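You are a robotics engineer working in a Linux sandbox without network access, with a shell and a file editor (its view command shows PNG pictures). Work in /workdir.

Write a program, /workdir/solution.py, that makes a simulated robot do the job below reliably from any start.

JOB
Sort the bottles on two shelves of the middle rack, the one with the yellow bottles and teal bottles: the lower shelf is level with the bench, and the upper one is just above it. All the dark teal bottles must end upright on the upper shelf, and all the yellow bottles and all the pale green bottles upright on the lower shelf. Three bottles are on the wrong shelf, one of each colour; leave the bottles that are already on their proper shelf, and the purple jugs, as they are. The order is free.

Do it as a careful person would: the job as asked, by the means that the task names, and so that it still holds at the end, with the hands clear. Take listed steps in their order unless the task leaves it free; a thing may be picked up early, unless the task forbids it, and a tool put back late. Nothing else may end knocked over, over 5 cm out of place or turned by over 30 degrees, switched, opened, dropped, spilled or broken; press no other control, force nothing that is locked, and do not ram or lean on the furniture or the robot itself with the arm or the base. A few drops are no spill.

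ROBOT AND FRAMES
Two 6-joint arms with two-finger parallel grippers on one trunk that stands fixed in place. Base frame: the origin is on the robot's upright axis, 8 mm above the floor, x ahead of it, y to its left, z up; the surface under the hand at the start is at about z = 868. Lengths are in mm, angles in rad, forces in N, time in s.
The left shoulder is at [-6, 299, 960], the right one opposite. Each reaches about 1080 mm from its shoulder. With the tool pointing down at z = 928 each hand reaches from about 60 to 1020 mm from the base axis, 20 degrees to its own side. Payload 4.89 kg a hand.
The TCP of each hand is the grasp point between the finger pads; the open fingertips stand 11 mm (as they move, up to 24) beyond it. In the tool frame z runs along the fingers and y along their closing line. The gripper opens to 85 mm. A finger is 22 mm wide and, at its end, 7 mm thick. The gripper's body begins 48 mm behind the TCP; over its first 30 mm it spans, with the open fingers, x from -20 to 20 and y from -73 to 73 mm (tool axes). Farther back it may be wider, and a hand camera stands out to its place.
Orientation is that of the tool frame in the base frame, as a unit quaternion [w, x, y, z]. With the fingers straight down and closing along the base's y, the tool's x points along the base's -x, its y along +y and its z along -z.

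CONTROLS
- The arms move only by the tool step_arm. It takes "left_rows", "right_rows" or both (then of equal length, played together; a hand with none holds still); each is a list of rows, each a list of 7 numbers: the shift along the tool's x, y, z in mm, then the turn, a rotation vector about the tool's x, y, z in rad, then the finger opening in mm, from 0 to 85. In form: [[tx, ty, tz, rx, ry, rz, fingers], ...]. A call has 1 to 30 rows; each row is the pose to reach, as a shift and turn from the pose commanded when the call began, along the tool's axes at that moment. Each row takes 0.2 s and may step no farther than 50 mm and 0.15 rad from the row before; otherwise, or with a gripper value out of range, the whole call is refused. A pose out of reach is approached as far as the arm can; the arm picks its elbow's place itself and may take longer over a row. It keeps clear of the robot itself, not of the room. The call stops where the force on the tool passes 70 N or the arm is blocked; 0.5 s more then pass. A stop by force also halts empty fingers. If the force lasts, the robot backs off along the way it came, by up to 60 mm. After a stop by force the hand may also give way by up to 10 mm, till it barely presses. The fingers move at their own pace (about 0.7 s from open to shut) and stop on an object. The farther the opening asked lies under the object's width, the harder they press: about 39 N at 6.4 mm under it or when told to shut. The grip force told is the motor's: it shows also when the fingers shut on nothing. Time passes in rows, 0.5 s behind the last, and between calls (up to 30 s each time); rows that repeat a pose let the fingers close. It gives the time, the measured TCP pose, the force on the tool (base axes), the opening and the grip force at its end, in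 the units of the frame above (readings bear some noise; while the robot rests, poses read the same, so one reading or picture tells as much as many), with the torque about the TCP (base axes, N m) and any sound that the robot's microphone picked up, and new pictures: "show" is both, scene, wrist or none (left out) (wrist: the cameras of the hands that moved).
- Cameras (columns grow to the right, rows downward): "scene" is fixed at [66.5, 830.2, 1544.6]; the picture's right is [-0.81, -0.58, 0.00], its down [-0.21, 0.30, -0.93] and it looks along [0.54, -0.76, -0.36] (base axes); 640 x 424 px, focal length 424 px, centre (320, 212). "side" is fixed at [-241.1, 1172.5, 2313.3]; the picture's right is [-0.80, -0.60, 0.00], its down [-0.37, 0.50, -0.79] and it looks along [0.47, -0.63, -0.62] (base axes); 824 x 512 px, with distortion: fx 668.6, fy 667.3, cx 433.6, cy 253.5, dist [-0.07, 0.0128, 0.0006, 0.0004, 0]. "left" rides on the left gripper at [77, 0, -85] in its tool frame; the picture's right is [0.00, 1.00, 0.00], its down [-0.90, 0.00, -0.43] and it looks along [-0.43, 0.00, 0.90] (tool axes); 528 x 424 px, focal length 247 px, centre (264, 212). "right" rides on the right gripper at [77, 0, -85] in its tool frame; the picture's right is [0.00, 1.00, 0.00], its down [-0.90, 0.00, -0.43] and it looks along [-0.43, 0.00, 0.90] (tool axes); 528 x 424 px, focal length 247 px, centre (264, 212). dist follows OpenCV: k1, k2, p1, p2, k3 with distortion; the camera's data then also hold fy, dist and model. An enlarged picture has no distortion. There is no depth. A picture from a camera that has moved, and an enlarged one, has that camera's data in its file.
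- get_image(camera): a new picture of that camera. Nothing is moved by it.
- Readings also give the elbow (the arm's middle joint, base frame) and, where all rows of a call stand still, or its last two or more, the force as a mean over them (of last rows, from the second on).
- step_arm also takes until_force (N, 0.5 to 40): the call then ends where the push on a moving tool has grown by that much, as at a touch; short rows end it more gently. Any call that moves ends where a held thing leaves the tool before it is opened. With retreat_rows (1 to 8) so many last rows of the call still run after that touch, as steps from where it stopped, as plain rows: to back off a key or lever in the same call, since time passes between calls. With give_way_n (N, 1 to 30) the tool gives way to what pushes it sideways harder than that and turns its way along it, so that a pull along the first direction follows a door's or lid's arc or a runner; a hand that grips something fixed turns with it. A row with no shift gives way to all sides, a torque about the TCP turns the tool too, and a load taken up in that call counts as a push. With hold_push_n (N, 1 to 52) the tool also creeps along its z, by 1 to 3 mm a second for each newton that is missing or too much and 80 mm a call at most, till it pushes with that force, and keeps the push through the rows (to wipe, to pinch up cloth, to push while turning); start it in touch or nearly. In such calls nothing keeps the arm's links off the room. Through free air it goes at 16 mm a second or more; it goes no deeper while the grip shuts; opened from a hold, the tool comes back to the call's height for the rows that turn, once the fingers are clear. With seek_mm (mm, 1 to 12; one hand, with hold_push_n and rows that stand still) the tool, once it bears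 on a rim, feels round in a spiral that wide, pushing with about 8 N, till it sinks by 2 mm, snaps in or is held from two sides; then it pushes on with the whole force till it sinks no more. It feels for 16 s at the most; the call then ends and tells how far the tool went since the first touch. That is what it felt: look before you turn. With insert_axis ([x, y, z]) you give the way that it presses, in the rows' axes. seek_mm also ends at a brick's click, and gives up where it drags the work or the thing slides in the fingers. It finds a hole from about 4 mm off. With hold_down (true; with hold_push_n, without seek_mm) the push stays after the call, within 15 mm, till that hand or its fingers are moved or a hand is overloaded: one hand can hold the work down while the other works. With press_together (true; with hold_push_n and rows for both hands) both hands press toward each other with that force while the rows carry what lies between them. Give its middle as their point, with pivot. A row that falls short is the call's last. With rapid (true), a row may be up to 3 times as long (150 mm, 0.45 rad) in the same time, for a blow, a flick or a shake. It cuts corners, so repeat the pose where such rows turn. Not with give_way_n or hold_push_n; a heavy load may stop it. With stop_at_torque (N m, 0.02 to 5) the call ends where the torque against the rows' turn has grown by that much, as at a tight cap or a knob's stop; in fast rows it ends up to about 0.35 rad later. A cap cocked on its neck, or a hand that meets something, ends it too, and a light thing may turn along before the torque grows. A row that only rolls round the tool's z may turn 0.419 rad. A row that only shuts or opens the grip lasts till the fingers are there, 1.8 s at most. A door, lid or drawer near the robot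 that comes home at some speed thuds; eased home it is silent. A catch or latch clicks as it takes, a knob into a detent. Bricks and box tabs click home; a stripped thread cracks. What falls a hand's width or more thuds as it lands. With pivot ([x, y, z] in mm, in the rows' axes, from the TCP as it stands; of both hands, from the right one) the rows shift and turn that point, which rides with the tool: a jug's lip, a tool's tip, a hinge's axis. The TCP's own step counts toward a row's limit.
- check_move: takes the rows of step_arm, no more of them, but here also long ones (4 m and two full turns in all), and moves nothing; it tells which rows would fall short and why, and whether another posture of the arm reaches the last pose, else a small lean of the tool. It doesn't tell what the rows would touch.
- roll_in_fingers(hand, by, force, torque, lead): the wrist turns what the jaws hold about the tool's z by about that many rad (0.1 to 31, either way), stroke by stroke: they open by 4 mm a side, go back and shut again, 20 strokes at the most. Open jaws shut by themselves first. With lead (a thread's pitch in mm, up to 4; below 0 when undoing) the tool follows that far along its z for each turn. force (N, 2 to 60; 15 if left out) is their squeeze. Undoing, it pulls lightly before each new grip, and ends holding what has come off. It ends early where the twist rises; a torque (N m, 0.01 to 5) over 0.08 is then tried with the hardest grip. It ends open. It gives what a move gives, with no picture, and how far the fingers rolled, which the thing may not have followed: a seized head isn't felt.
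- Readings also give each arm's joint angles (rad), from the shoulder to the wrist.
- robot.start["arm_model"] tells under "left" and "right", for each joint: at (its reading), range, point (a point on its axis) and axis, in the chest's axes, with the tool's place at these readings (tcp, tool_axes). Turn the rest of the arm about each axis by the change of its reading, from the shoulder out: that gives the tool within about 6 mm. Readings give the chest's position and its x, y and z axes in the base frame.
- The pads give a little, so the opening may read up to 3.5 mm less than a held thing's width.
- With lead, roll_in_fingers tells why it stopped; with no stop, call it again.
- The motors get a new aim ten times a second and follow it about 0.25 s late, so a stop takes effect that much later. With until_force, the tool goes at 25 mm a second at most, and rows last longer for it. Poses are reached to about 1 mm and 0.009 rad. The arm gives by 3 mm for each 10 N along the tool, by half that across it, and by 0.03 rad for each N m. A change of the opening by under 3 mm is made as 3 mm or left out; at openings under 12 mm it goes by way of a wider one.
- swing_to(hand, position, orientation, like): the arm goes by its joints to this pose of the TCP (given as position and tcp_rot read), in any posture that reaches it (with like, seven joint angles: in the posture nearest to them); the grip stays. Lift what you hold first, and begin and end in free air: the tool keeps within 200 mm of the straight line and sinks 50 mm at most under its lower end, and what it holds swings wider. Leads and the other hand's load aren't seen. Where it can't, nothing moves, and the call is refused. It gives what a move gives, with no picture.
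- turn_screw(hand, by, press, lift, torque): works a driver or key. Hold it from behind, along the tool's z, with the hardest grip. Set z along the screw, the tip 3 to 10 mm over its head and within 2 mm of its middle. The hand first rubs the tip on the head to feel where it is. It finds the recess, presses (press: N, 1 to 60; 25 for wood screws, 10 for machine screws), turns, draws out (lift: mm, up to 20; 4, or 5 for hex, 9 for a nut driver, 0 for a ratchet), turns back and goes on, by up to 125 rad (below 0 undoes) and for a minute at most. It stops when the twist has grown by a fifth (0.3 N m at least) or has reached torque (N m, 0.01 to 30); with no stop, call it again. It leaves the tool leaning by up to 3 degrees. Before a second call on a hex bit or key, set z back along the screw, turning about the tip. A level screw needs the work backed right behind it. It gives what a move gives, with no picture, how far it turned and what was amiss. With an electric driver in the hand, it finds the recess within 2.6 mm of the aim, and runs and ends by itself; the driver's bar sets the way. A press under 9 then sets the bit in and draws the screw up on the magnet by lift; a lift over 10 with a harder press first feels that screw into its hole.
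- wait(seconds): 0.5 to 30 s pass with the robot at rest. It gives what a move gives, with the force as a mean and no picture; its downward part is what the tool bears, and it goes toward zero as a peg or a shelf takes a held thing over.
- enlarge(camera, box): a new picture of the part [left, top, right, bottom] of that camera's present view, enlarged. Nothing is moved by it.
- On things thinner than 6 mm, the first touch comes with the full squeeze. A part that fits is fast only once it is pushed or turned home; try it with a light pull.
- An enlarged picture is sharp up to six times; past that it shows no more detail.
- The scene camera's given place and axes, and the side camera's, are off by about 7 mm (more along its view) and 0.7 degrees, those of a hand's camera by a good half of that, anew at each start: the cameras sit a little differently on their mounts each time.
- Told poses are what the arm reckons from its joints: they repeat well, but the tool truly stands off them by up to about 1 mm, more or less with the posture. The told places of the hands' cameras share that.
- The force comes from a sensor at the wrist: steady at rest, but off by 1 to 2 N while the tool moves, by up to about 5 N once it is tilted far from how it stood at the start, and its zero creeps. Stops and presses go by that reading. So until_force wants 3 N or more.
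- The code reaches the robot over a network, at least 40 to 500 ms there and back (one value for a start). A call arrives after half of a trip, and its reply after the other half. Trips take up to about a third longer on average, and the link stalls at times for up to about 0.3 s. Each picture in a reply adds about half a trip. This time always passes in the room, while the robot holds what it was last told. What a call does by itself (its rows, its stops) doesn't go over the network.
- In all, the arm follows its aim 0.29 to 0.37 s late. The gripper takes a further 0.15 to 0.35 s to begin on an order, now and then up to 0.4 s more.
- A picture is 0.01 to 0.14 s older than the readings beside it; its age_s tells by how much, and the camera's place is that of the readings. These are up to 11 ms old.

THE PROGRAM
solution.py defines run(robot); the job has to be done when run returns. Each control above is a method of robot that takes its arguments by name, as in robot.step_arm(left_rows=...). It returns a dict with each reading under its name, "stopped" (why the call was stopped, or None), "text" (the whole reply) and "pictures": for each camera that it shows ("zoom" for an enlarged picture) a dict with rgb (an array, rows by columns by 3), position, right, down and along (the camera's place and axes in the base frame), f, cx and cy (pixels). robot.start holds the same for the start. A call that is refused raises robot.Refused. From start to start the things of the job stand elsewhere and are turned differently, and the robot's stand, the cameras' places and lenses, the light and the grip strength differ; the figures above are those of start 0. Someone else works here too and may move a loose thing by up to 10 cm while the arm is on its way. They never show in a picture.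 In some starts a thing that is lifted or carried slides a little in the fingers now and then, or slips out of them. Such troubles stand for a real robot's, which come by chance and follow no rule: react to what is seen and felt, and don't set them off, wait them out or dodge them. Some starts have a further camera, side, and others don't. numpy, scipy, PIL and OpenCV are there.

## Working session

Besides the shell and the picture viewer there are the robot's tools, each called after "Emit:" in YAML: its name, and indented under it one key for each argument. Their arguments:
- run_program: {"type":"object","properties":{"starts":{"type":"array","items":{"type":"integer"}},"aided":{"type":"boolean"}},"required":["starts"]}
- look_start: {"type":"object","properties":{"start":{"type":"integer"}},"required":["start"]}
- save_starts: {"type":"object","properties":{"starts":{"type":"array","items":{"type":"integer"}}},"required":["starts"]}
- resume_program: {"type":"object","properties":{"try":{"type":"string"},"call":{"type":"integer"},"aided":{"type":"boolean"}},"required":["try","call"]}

Start 0 reads:
t: 0.0
left_position: [375.5, 97.5, 1465.5]
left_tcp_rot: [0.002, 0.0, 1.0, -0.001]
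left_contact_force: [0.0, 0.0, 0.0]
left_wrist_torque: [0.0, 0.0, 0.0]
left_grip_width: 85.1
left_gripper_force: 0.0
left_joint angles: [0.494, 0.396, 0.0, 0.042, 0.442, 1.571, 0.494]
left_elbow: [201.0, 336.3, 1352.0]
right_position: [345.8, -175.7, 1466.1]
right_tcp_rot: [0.0, 0.001, 1.0, 0.001]
right_contact_force: [0.0, 0.0, 0.0]
right_wrist_torque: [0.0, 0.0, 0.0]
right_grip_width: 85.1
right_gripper_force: 0.2
right_joint angles: [0.342, 0.073, 0.0, 0.525, 0.597, 1.569, 0.344]
right_elbow: [86.0, -402.8, 1384.2]
chest position: [-0.1, -0.2, 960.0]
chest axes: [[1.0, -0.0005, 0.0], [0.0005, 1.0, 0.0], [0.0, 0.0, 1.0]]
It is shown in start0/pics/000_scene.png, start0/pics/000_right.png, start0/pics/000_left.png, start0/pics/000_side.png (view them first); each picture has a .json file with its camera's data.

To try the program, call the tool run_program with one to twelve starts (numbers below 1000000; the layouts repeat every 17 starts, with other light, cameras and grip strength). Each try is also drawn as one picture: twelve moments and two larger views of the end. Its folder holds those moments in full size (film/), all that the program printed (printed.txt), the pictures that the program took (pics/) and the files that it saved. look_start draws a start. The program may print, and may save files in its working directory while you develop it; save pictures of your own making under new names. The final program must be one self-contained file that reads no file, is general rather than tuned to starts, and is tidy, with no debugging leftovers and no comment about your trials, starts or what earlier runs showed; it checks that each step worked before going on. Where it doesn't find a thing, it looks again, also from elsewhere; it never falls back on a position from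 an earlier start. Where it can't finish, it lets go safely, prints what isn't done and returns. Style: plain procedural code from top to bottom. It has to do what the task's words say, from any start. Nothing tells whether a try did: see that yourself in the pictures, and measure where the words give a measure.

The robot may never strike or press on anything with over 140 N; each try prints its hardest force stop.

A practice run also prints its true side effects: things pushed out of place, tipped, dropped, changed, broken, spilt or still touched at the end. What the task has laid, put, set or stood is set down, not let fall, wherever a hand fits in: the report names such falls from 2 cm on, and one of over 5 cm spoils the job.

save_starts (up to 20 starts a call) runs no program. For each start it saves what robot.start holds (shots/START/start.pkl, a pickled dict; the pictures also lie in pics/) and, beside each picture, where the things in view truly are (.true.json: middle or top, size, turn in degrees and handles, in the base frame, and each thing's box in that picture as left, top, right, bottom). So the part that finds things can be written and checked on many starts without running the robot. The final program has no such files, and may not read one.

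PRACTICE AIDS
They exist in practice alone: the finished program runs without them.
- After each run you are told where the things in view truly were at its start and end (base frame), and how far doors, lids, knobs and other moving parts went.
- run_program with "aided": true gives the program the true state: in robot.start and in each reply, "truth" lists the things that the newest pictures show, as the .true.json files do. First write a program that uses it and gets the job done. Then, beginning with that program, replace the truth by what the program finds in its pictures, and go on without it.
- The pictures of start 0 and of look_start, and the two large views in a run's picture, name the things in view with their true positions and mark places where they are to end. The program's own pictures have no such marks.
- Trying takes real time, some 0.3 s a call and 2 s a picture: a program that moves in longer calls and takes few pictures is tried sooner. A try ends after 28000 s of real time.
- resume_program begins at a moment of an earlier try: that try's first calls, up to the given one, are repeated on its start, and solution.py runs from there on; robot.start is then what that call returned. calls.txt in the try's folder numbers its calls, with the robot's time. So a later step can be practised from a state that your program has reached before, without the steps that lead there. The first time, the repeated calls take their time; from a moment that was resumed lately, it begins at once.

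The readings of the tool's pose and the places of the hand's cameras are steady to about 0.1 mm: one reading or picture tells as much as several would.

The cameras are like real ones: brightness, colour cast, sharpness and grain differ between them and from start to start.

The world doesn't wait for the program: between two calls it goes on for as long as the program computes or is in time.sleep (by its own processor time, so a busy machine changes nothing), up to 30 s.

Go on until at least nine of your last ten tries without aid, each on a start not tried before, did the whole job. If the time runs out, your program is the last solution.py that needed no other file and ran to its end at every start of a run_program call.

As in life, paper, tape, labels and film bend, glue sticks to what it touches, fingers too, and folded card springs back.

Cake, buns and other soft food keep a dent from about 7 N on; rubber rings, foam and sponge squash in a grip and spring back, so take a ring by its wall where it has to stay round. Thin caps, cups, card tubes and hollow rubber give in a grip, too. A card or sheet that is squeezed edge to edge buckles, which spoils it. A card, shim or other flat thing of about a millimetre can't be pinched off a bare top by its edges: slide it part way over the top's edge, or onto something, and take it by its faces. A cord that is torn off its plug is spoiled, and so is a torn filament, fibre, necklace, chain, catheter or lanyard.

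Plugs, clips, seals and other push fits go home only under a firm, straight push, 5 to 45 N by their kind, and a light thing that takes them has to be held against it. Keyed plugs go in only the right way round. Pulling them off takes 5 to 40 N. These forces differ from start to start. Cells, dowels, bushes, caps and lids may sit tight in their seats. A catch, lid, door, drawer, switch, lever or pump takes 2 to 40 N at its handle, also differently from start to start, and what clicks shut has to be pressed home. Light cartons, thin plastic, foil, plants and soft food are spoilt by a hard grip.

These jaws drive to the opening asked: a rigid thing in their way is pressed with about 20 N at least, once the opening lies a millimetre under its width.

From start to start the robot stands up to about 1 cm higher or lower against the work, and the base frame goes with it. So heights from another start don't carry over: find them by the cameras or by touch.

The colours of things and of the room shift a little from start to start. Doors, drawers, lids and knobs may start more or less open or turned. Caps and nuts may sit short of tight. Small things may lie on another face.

```bash
cd /workdir; ls -laR . | head -50; for f in start0/pics/*.json; do echo $f; cat $f; echo; done; nproc; python3 -c "import cv2, scipy, numpy; print(cv2.__version__, scipy.__version__, numpy.__version__)"
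```

```text
.:
total 16
drwxr-xr-x  4 agent agent 4096 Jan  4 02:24 .
drwxr-xr-x 22 root  root  4096 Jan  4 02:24 ..
drwxr-xr-x  2 agent agent 4096 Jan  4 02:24 pics
drwxr-xr-x  3 agent agent 4096 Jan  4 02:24 start0

./pics:
total 8
drwxr-xr-x 2 agent agent 4096 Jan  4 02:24 .
drwxr-xr-x 4 agent agent 4096 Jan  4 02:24 ..

./start0:
total 12
drwxr-xr-x 3 agent agent 4096 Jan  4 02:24 .
drwxr-xr-x 4 agent agent 4096 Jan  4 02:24 ..
drwxr-xr-x 2 agent agent 4096 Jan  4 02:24 pics

./start0/pics:
total 1564
drwxr-xr-x 2 agent agent   4096 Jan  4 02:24 .
drwxr-xr-x 3 agent agent   4096 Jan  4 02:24 ..
-rw-r--r-- 1 agent agent    191 Jan  1  1970 000_left.json
-rw-r--r-- 1 agent agent 291367 Jan  1  1970 000_left.png
-rw-r--r-- 1 agent agent    194 Jan  1  1970 000_right.json
-rw-r--r-- 1 agent agent 245720 Jan  1  1970 000_right.png
-rw-r--r-- 1 agent agent    195 Jan  1  1970 000_scene.json
-rw-r--r-- 1 agent agent 400416 Jan  1  1970 000_scene.png
-rw-r--r-- 1 agent agent    274 Jan  1  1970 000_side.json
-rw-r--r-- 1 agent agent 634349 Jan  1  1970 000_side.png
start0/pics/000_left.json
{"position": [299.2, 98.6, 1549.1], "right": [0.0023, 1.0, -0.002], "down": [0.9009, -0.0012, 0.434], "along": [0.434, -0.0027, -0.9009], "f": 247.4, "cx": 264.0, "cy": 212.0, "age_s": 0.113}
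start0/pics/000_right.json
{"position": [269.1, -175.5, 1549.8], "right": [0.0028, 1.0, 0.0019], "down": [0.9026, -0.0034, 0.4306], "along": [0.4306, 0.0005, -0.9026], "f": 247.4, "cx": 264.0, "cy": 212.0, "age_s": 0.103}
start0/pics/000_scene.json
{"position": [66.5, 830.2, 1544.6], "right": [-0.8147, -0.5799, 0.0], "down": [-0.2102, 0.2953, -0.932], "along": [0.5405, -0.7593, -0.3625], "f": 424.3, "cx": 320.0, "cy": 212.0, "age_s": 0.114}
start0/pics/000_side.json
{"position": [-241.1, 1172.5, 2313.3], "right": [-0.8025, -0.5966, 0.0], "down": [-0.3689, 0.4962, -0.786], "along": [0.4689, -0.6308, -0.6183], "f": 668.6, "cx": 433.6, "cy": 253.5, "fy": 667.3, "dist": [-0.07, 0.0128, 0.0006, 0.0004, 0], "model": "radial", "age_s": 0.123}
2
4.12.0 1.16.1 2.3.5
```

View /workdir/start0/pics/000_scene.png

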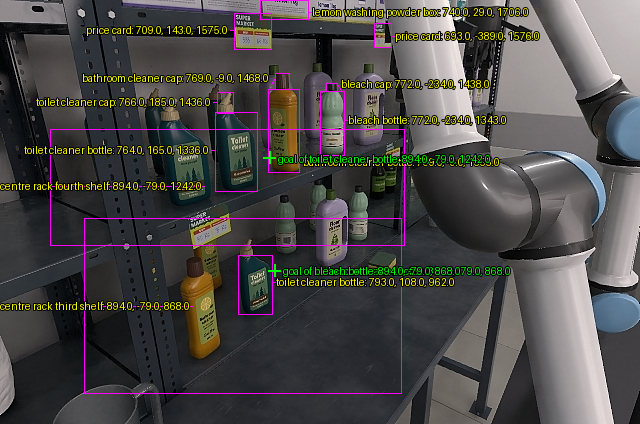

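View /workdir/start0/pics/000_side.png

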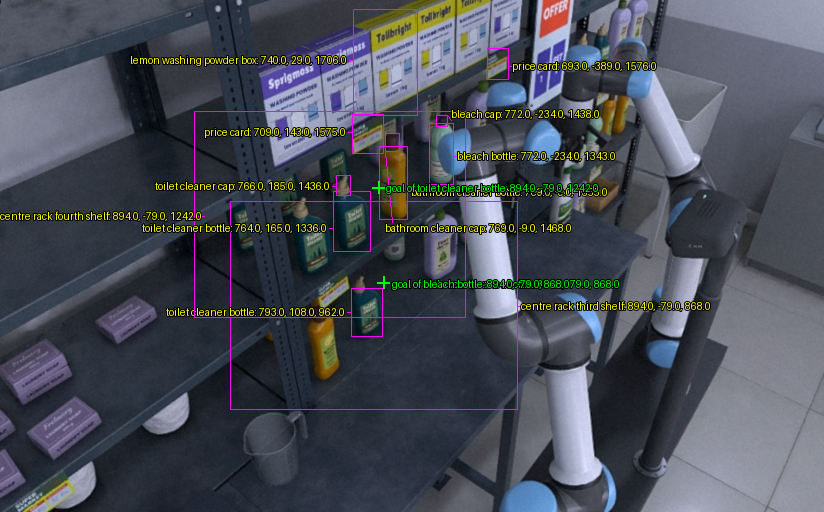

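View /workdir/start0/pics/000_left.png

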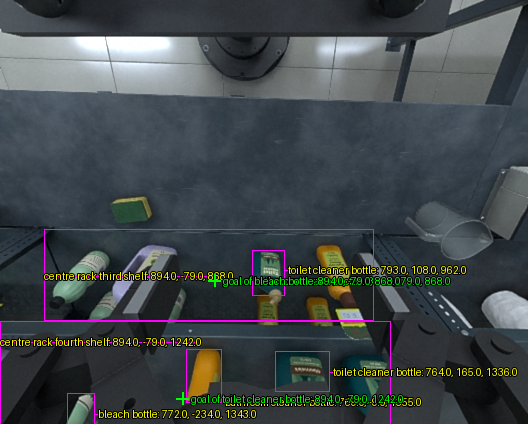

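View /workdir/start0/pics/000_right.png

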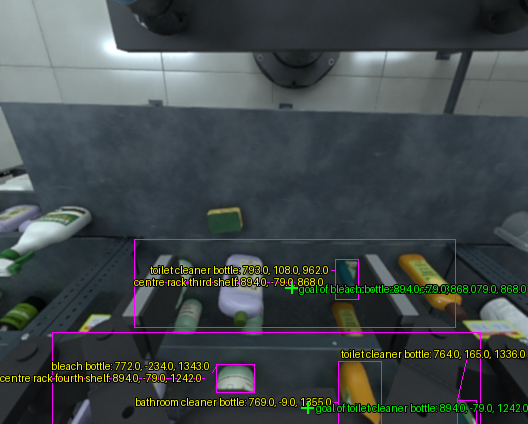

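Emit:
save_starts:
  starts: [0,1,2,3,4,5,6,7,8,9,10,11,12,13,14,15,16]

```text
shots/0: start.pkl, pics/000_scene.true.json, pics/000_right.true.json, pics/000_left.true.json, pics/000_side.true.json
shots/1: start.pkl, pics/000_scene.true.json, pics/000_right.true.json, pics/000_left.true.json, pics/000_side.true.json
shots/2: start.pkl, pics/000_scene.true.json, pics/000_right.true.json, pics/000_left.true.json, pics/000_side.true.json
shots/3: start.pkl, pics/000_scene.true.json, pics/000_right.true.json, pics/000_left.true.json, pics/000_side.true.json
shots/4: start.pkl, pics/000_scene.true.json, pics/000_right.true.json, pics/000_left.true.json, pics/000_side.true.json
shots/5: start.pkl, pics/000_scene.true.json, pics/000_right.true.json, pics/000_left.true.json, pics/000_side.true.json
shots/6: start.pkl, pics/000_scene.true.json, pics/000_right.true.json, pics/000_left.true.json, pics/000_side.true.json
shots/7: start.pkl, pics/000_scene.true.json, pics/000_right.true.json, pics/000_left.true.json, pics/000_side.true.json
shots/8: start.pkl, pics/000_scene.true.json, pics/000_right.true.json, pics/000_left.true.json
shots/9: start.pkl, pics/000_scene.true.json, pics/000_right.true.json, pics/000_left.true.json
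shots/10: start.pkl, pics/000_scene.true.json, pics/000_right.true.json, pics/000_left.true.json, pics/000_side.true.json
shots/11: start.pkl, pics/000_scene.true.json, pics/000_right.true.json, pics/000_left.true.json, pics/000_side.true.json
shots/12: start.pkl, pics/000_scene.true.json, pics/000_right.true.json, pics/000_left.true.json, pics/000_side.true.json
shots/13: start.pkl, pics/000_scene.true.json, pics/000_right.true.json, pics/000_left.true.json, pics/000_side.true.json
shots/14: start.pkl, pics/000_scene.true.json, pics/000_right.true.json, pics/000_left.true.json, pics/000_side.true.json
shots/15: start.pkl, pics/000_scene.true.json, pics/000_right.true.json, pics/000_left.true.json, pics/000_side.true.json
shots/16: start.pkl, pics/000_scene.true.json, pics/000_right.true.json, pics/000_left.true.json, pics/000_side.true.json
```

```bash
cd /workdir; ls -R shots/0 pics; cat shots/0/pics/000_scene.true.json; echo; python3 -c "
import pickle,numpy as np
d=pickle.load(open('shots/0/start.pkl','rb'))
for k,v in d.items():
    if k=='pictures':
        for c,p in v.items(): print(c,{a:(b.shape if hasattr(b,'shape') else b) for a,b in p.items()})
    else: print(k,repr(v))
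"
```

```text
pics:

shots/0:
pics
start.pkl

shots/0/pics:
000_left.json
000_left.png
000_left.true.json
000_right.json
000_right.png
000_right.true.json
000_scene.json
000_scene.png
000_scene.true.json
000_side.json
000_side.png
000_side.true.json
{"time_s": 0.0, "things": [{"name": "bathroom cleaner bottle", "centre": [769.0, -9.0, 1355.0], "size": [75.0, 46.0, 226.0], "yaw": 180.0, "tilt": 0, "foot_top_z": [1242.0, 1468.0], "box": [268, 89, 299, 172]}, {"name": "centre rack third shelf", "top": [894.0, -79.0, 868.0], "size": [973.0, 367.0], "yaw": -92.0, "box": [84, 218, 401, 393]}, {"name": "toilet cleaner bottle", "centre": [793.0, 108.0, 962.0], "size": [94.0, 49.0, 187.0], "yaw": -98.0, "tilt": 0, "foot_top_z": [868.0, 1055.0], "box": [238, 255, 272, 314]}, {"name": "centre rack fourth shelf", "top": [894.0, -79.0, 1242.0], "size": [973.0, 367.0], "yaw": -92.0, "box": [50, 129, 404, 245]}, {"name": "bleach bottle", "centre": [772.0, -234.0, 1343.0], "size": [70.0, 70.0, 201.0], "yaw": -144.0, "tilt": 0, "foot_top_z": [1242.0, 1443.0], "box": [320, 91, 344, 155]}, {"name": "price card", "centre": [709.0, 143.0, 1575.0], "size": [100.0, 62.0, 1.0], "yaw": -92.0, "tilt": 90, "foot_top_z": [1543.0, 1607.0], "box": [234, 13, 271, 49]}, {"name": "toilet cleaner cap", "centre": [766.0, 185.0, 1436.0], "size": [36.0, 34.0, 40.0], "yaw": -95.0, "tilt": 0, "foot_top_z": [1416.0, 1456.0], "box": [217, 92, 233, 113]}, {"name": "bathroom cleaner cap", "centre": [769.0, -9.0, 1468.0], "size": [37.0, 37.0, 35.0], "yaw": 180.0, "tilt": 0, "foot_top_z": [1450.0, 1485.0], "box": [275, 73, 289, 89]}, {"name": "toilet cleaner bottle", "centre": [764.0, 165.0, 1336.0], "size": [94.0, 49.0, 187.0], "yaw": -95.0, "tilt": 0, "foot_top_z": [1242.0, 1429.0], "box": [215, 112, 257, 191]},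 {"name": "price card", "centre": [693.0, -389.0, 1576.0], "size": [100.0, 63.0, 1.0], "yaw": -92.0, "tilt": 90, "foot_top_z": [1544.0, 1607.0], "box": [374, 23, 391, 47]}, {"name": "bleach cap", "centre": [772.0, -234.0, 1438.0], "size": [31.0, 31.0, 20.0], "yaw": -144.0, "tilt": 0, "foot_top_z": [1428.0, 1448.0], "box": [326, 83, 337, 91]}, {"name": "lemon washing powder box", "centre": [740.0, 29.0, 1706.0], "size": [150.0, 55.0, 200.0], "yaw": -92.0, "tilt": 0, "foot_top_z": [1605.0, 1806.0], "box": [260, 0, 308, 19]}]}
stopped None
text 't: 0.0\nleft_position: [375.5, 97.5, 1465.5]\nleft_tcp_rot: [0.002, 0.0, 1.0, -0.001]\nleft_contact_force: [0.0, 0.0, 0.0]\nleft_wrist_torque: [0.0, 0.0, 0.0]\nleft_grip_width: 85.1\nleft_gripper_force: 0.0\nleft_joint angles: [0.494, 0.396, 0.0, 0.042, 0.442, 1.571, 0.494]\nleft_elbow: [201.0, 336.3, 1352.0]\nright_position: [345.8, -175.7, 1466.1]\nright_tcp_rot: [0.0, 0.001, 1.0, 0.001]\nright_contact_force: [0.0, 0.0, 0.0]\nright_wrist_torque: [0.0, 0.0, 0.0]\nright_grip_width: 85.1\nright_gripper_force: 0.2\nright_joint angles: [0.342, 0.073, 0.0, 0.525, 0.597, 1.569, 0.344]\nright_elbow: [86.0, -402.8, 1384.2]\nchest position: [-0.1, -0.2, 960.0]\nchest axes: [[1.0, -0.0005, 0.0], [0.0005, 1.0, 0.0], [0.0, 0.0, 1.0]]'
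t 0.0
left_position [375.5, 97.5, 1465.5]
left_tcp_rot [0.002, 0.0, 1.0, -0.001]
left_contact_force [0.0, 0.0, 0.0]
left_wrist_torque [0.0, 0.0, 0.0]
left_grip_width 85.1
left_gripper_force 0.0
left_joint angles [0.494, 0.396, 0.0, 0.042, 0.442, 1.571, 0.494]
left_elbow [201.0, 336.3, 1352.0]
right_position [345.8, -175.7, 1466.1]
right_tcp_rot [0.0, 0.001, 1.0, 0.001]
right_contact_force [0.0, 0.0, 0.0]
right_wrist_torque [0.0, 0.0, 0.0]
right_grip_width 85.1
right_gripper_force 0.2
right_joint angles [0.342, 0.073, 0.0, 0.525, 0.597, 1.569, 0.344]
right_elbow [86.0, -402.8, 1384.2]
chest position [-0.1, -0.2, 960.0]
chest axes [[1.0, -0.0005, 0.0], [0.0005, 1.0, 0.0], [0.0, 0.0, 1.0]]
scene {'position': (3,), 'right': (3,), 'down': (3,), 'along': (3,), 'f': 424.3, 'cx': 320.0, 'cy': 212.0, 'age_s': 0.114, 'rgb': (424, 640, 3)}
right {'position': (3,), 'right': (3,), 'down': (3,), 'along': (3,), 'f': 247.4, 'cx': 264.0, 'cy': 212.0, 'age_s': 0.103, 'rgb': (424, 528, 3)}
left {'position': (3,), 'right': (3,), 'down': (3,), 'along': (3,), 'f': 247.4, 'cx': 264.0, 'cy': 212.0, 'age_s': 0.113, 'rgb': (424, 528, 3)}
side {'position': (3,), 'right': (3,), 'down': (3,), 'along': (3,), 'f': 668.6, 'cx': 433.6, 'cy': 253.5, 'fy': 667.3, 'dist': (5,), 'model': 'radial', 'age_s': 0.123, 'rgb': (512, 824, 3)}
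arm_model {'left': {'at': [0.4941, 0.39602, 0.0, 0.04102, 0.44104, 1.5701, 0.4941], 'range': [[-2.96706, 2.96706], [-1.65806, 1.95477], [0.0, 0.0], [0.03491, 2.86234], [-1.15192, 4.76475], [-2.96706, 2.96706], [-3.05433, 3.05433]], 'point': [[60.0, 420.0, 0.0], [-5.4, 298.5, 0.0], [-5.4, 298.5, 0.0], [201.0, 336.1, 392.1], [347.1, 257.4, 747.3], [286.8, 145.6, 747.3], [375.2, 97.9, 647.7]], 'axis': [[0.0, 0.0, -1.0], [0.4743, 0.8804, 0.0], [0.0, 0.0, 0.0], [0.4743, 0.8804, 0.0], [-0.4743, -0.8804, 0.0], [0.8804, -0.4743, 0.0039], [-0.0031, 0.0025, 1.0]], 'slides': [False, False, False, False, False, False, False], 'tcp': [375.6, 97.6, 505.6], 'tool_axes': [[-1.0, 0.0, -0.0031], [0.0, 1.0, -0.0025], [0.0031, -0.0025, -1.0]]}, 'right': {'at': [0.34243, 0.07243, 0.0, 0.52465, 0.59708, 1.56957, 0.34331], 'range': [[-2.96706, 2.96706], [-1.65806, 1.95477], [0.0, 0.0], [0.03491, 2.86234], [-1.15192, 4.76475], [-2.96706, 2.96706], [-3.05433, 3.05433]], 'point': [[60.0, -420.0, 0.0], [13.7, -290.0, 0.0], [13.7, -290.0, 0.0], [86.6, -403.1, 423.9], [294.3, -329.1, 748.0], [251.6, -209.4, 748.0], [345.8, -175.7, 648.1]], 'axis': [[0.0, 0.0, 1.0], [-0.3357, 0.942, 0.0], [0.0, 0.0, 0.0], [-0.3357, 0.942, 0.0], [0.3357, -0.942, 0.0], [-0.942, -0.3357, 0.0], [-0.0004, 0.0012, -1.0]], 'slides': [False, False, False, False, False, False, False], 'tcp': [345.7, -175.6, 506.0], 'tool_axes': [[-1.0, 0.0008, 0.0004], [0.0008, 1.0, 0.0012], [-0.0004, 0.0012, -1.0]]}}
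```

```bash
cd /workdir; cat > truth.py <<'E'
import json,glob,pickle,sys
for s in range(17):
    seen={}
    for f in glob.glob(f'shots/{s}/pics/*.true.json'):
        for t in json.load(open(f))['things']:
            seen[(t['name'],tuple(t.get('centre',t.get('top'))))]=t
    d=pickle.load(open(f'shots/{s}/start.pkl','rb'))
    print('==',s,d['left_position'],d['right_position'],d['pictures']['scene']['position'],d['pictures']['scene']['along'],d['pictures']['scene']['f'],d['pictures']['left']['f'],d['chest position'])
    for k in sorted(seen):
        t=seen[k]
        print('  ',k,t['size'],t['yaw'],t.get('tilt'),t.get('foot_top_z'))
E
python3 truth.py
python3 -c "
from PIL import Image
for n,r in enumerate([range(0,6),range(6,12),range(12,17)]):
    W=Image.new('RGB',(1280,424*3))
    for i,s in enumerate(r):
        W.paste(Image.open(f'shots/{s}/pics/000_scene.png'),(640*(i%2),424*(i//2)))
    W.save(f'/tmp/m{n}.png')
"
```

```text
== 0 [375.5, 97.5, 1465.5] [345.8, -175.7, 1466.1] [  66.5  830.2 1544.6] [ 0.5405 -0.7593 -0.3625] 424.3 247.4 [-0.1, -0.2, 960.0]
   ('bathroom cleaner bottle', (769.0, -9.0, 1355.0)) [75.0, 46.0, 226.0] 180.0 0 [1242.0, 1468.0]
   ('bathroom cleaner cap', (769.0, -9.0, 1468.0)) [37.0, 37.0, 35.0] 180.0 0 [1450.0, 1485.0]
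   ('bleach bottle', (772.0, -234.0, 1343.0)) [70.0, 70.0, 201.0] -144.0 0 [1242.0, 1443.0]
   ('bleach cap', (772.0, -234.0, 1438.0)) [31.0, 31.0, 20.0] -144.0 0 [1428.0, 1448.0]
   ('centre rack fourth shelf', (894.0, -79.0, 1242.0)) [973.0, 367.0] -92.0 None None
   ('centre rack third shelf', (894.0, -79.0, 868.0)) [973.0, 367.0] -92.0 None None
   ('lemon washing powder box', (740.0, 29.0, 1706.0)) [150.0, 55.0, 200.0] -92.0 0 [1605.0, 1806.0]
   ('price card', (693.0, -389.0, 1576.0)) [100.0, 63.0, 1.0] -92.0 90 [1544.0, 1607.0]
   ('price card', (709.0, 143.0, 1575.0)) [100.0, 62.0, 1.0] -92.0 90 [1543.0, 1607.0]
   ('toilet cleaner bottle', (764.0, 165.0, 1336.0)) [94.0, 49.0, 187.0] -95.0 0 [1242.0, 1429.0]
   ('toilet cleaner bottle', (793.0, 108.0, 962.0)) [94.0, 49.0, 187.0] -98.0 0 [868.0, 1055.0]
   ('toilet cleaner cap', (766.0, 185.0, 1436.0)) [36.0, 34.0, 40.0] -95.0 0 [1416.0, 1456.0]
== 1 [512.7, 282.8, 1229.3] [296.5, -249.9, 1489.8] [ -551.1 -1052.   1517.4] [ 0.8075  0.5545 -0.2011] 582.5 247.4 [-0.1, 0.1, 959.8]
   ('bathroom cleaner bottle', (741.0, -160.0, 1355.0)) [75.0, 46.0, 226.0] 76.0 0 [1242.0, 1468.0]
   ('bathroom cleaner bottle', (769.0, 162.0, 981.0)) [75.0, 46.0, 226.0] -87.0 0 [868.0, 1094.0]
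   ('bathroom cleaner cap', (769.0, 162.0, 1093.0)) [37.0, 37.0, 35.0] -87.0 0 [1076.0, 1111.0]
   ('bleach bottle', (851.0, -380.0, 1342.0)) [70.0, 70.0, 201.0] -82.0 0 [1242.0, 1443.0]
   ('centre rack fourth shelf', (897.0, -225.0, 1242.0)) [973.0, 367.0] -91.0 None None
   ('centre rack third shelf', (897.0, -225.0, 868.0)) [973.0, 367.0] -91.0 None None
   ('measuring jug', (637.0, 454.0, 940.0)) [173.0, 120.0, 145.0] -91.0 0 [868.0, 1013.0]
   ('price card', (711.0, 152.0, 1205.0)) [100.0, 70.0, 1.0] -91.0 90 [1168.0, 1243.0]
   ('toilet cleaner bottle', (763.0, 16.0, 1335.0)) [94.0, 49.0, 187.0] -94.0 0 [1242.0, 1429.0]
   ('toilet cleaner bottle', (774.0, 147.0, 1335.0)) [94.0, 49.0, 187.0] -95.0 0 [1242.0, 1429.0]
   ('toilet cleaner bottle', (802.0, -61.0, 961.0)) [94.0, 49.0, 187.0] 126.0 0 [868.0, 1055.0]
   ('toilet cleaner cap', (765.0, 37.0, 1436.0)) [36.0, 34.0, 40.0] -94.0 0 [1416.0, 1456.0]
   ('toilet cleaner cap', (776.0, 167.0, 1436.0)) [36.0, 34.0, 40.0] -95.0 0 [1416.0, 1456.0]
== 2 [328.5, 206.0, 1480.7] [512.9, -282.1, 1229.3] [-309.5 1086.4 1716.9] [ 0.7062 -0.5957 -0.3827] 582.5 247.4 [-0.1, -0.2, 960.0]
   ('bathroom cleaner bottle', (737.0, 157.0, 1370.0)) [75.0, 46.0, 226.0] 107.0 0 [1257.0, 1483.0]
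   ('bathroom cleaner cap', (737.0, 157.0, 1482.0)) [37.0, 37.0, 35.0] 107.0 0 [1465.0, 1500.0]
   ('bleach bottle', (800.0, -69.0, 1357.0)) [70.0, 70.0, 201.0] -13.0 0 [1257.0, 1458.0]
   ('bleach bottle', (843.0, -278.0, 983.0)) [70.0, 70.0, 201.0] -43.0 0 [883.0, 1084.0]
   ('bleach cap', (843.0, -278.0, 1078.0)) [31.0, 31.0, 20.0] -43.0 0 [1068.0, 1089.0]
   ('centre rack fourth shelf', (879.0, 106.0, 1257.0)) [973.0, 367.0] -83.0 None None
   ('centre rack third shelf', (879.0, 106.0, 883.0)) [973.0, 367.0] -83.0 None None
   ('floor cleaner cap', (788.0, -68.0, 1122.0)) [33.0, 33.0, 28.0] -91.0 0 [1108.0, 1136.0]
   ('floor cleaner cap', (791.0, -250.0, 1496.0)) [33.0, 33.0, 28.0] -91.0 0 [1482.0, 1510.0]
   ('floor cleaner jug', (791.0, -256.0, 1378.0)) [117.0, 58.0, 243.0] -91.0 0 [1257.0, 1500.0]
   ('price card', (662.0, 297.0, 1589.0)) [100.0, 62.0, 1.0] -83.0 90 [1557.0, 1622.0]
   ('price card', (739.0, -334.0, 1222.0)) [100.0, 68.0, 1.0] -83.0 90 [1187.0, 1257.0]Traceback (most recent call last):
  File "/workdir/truth.py", line 11, in <module>
    print('  ',k,t['size'],t['yaw'],t.get('tilt'),t.get('foot_top_z'))
                 ~^^^^^^^^
KeyError: 'size'
```

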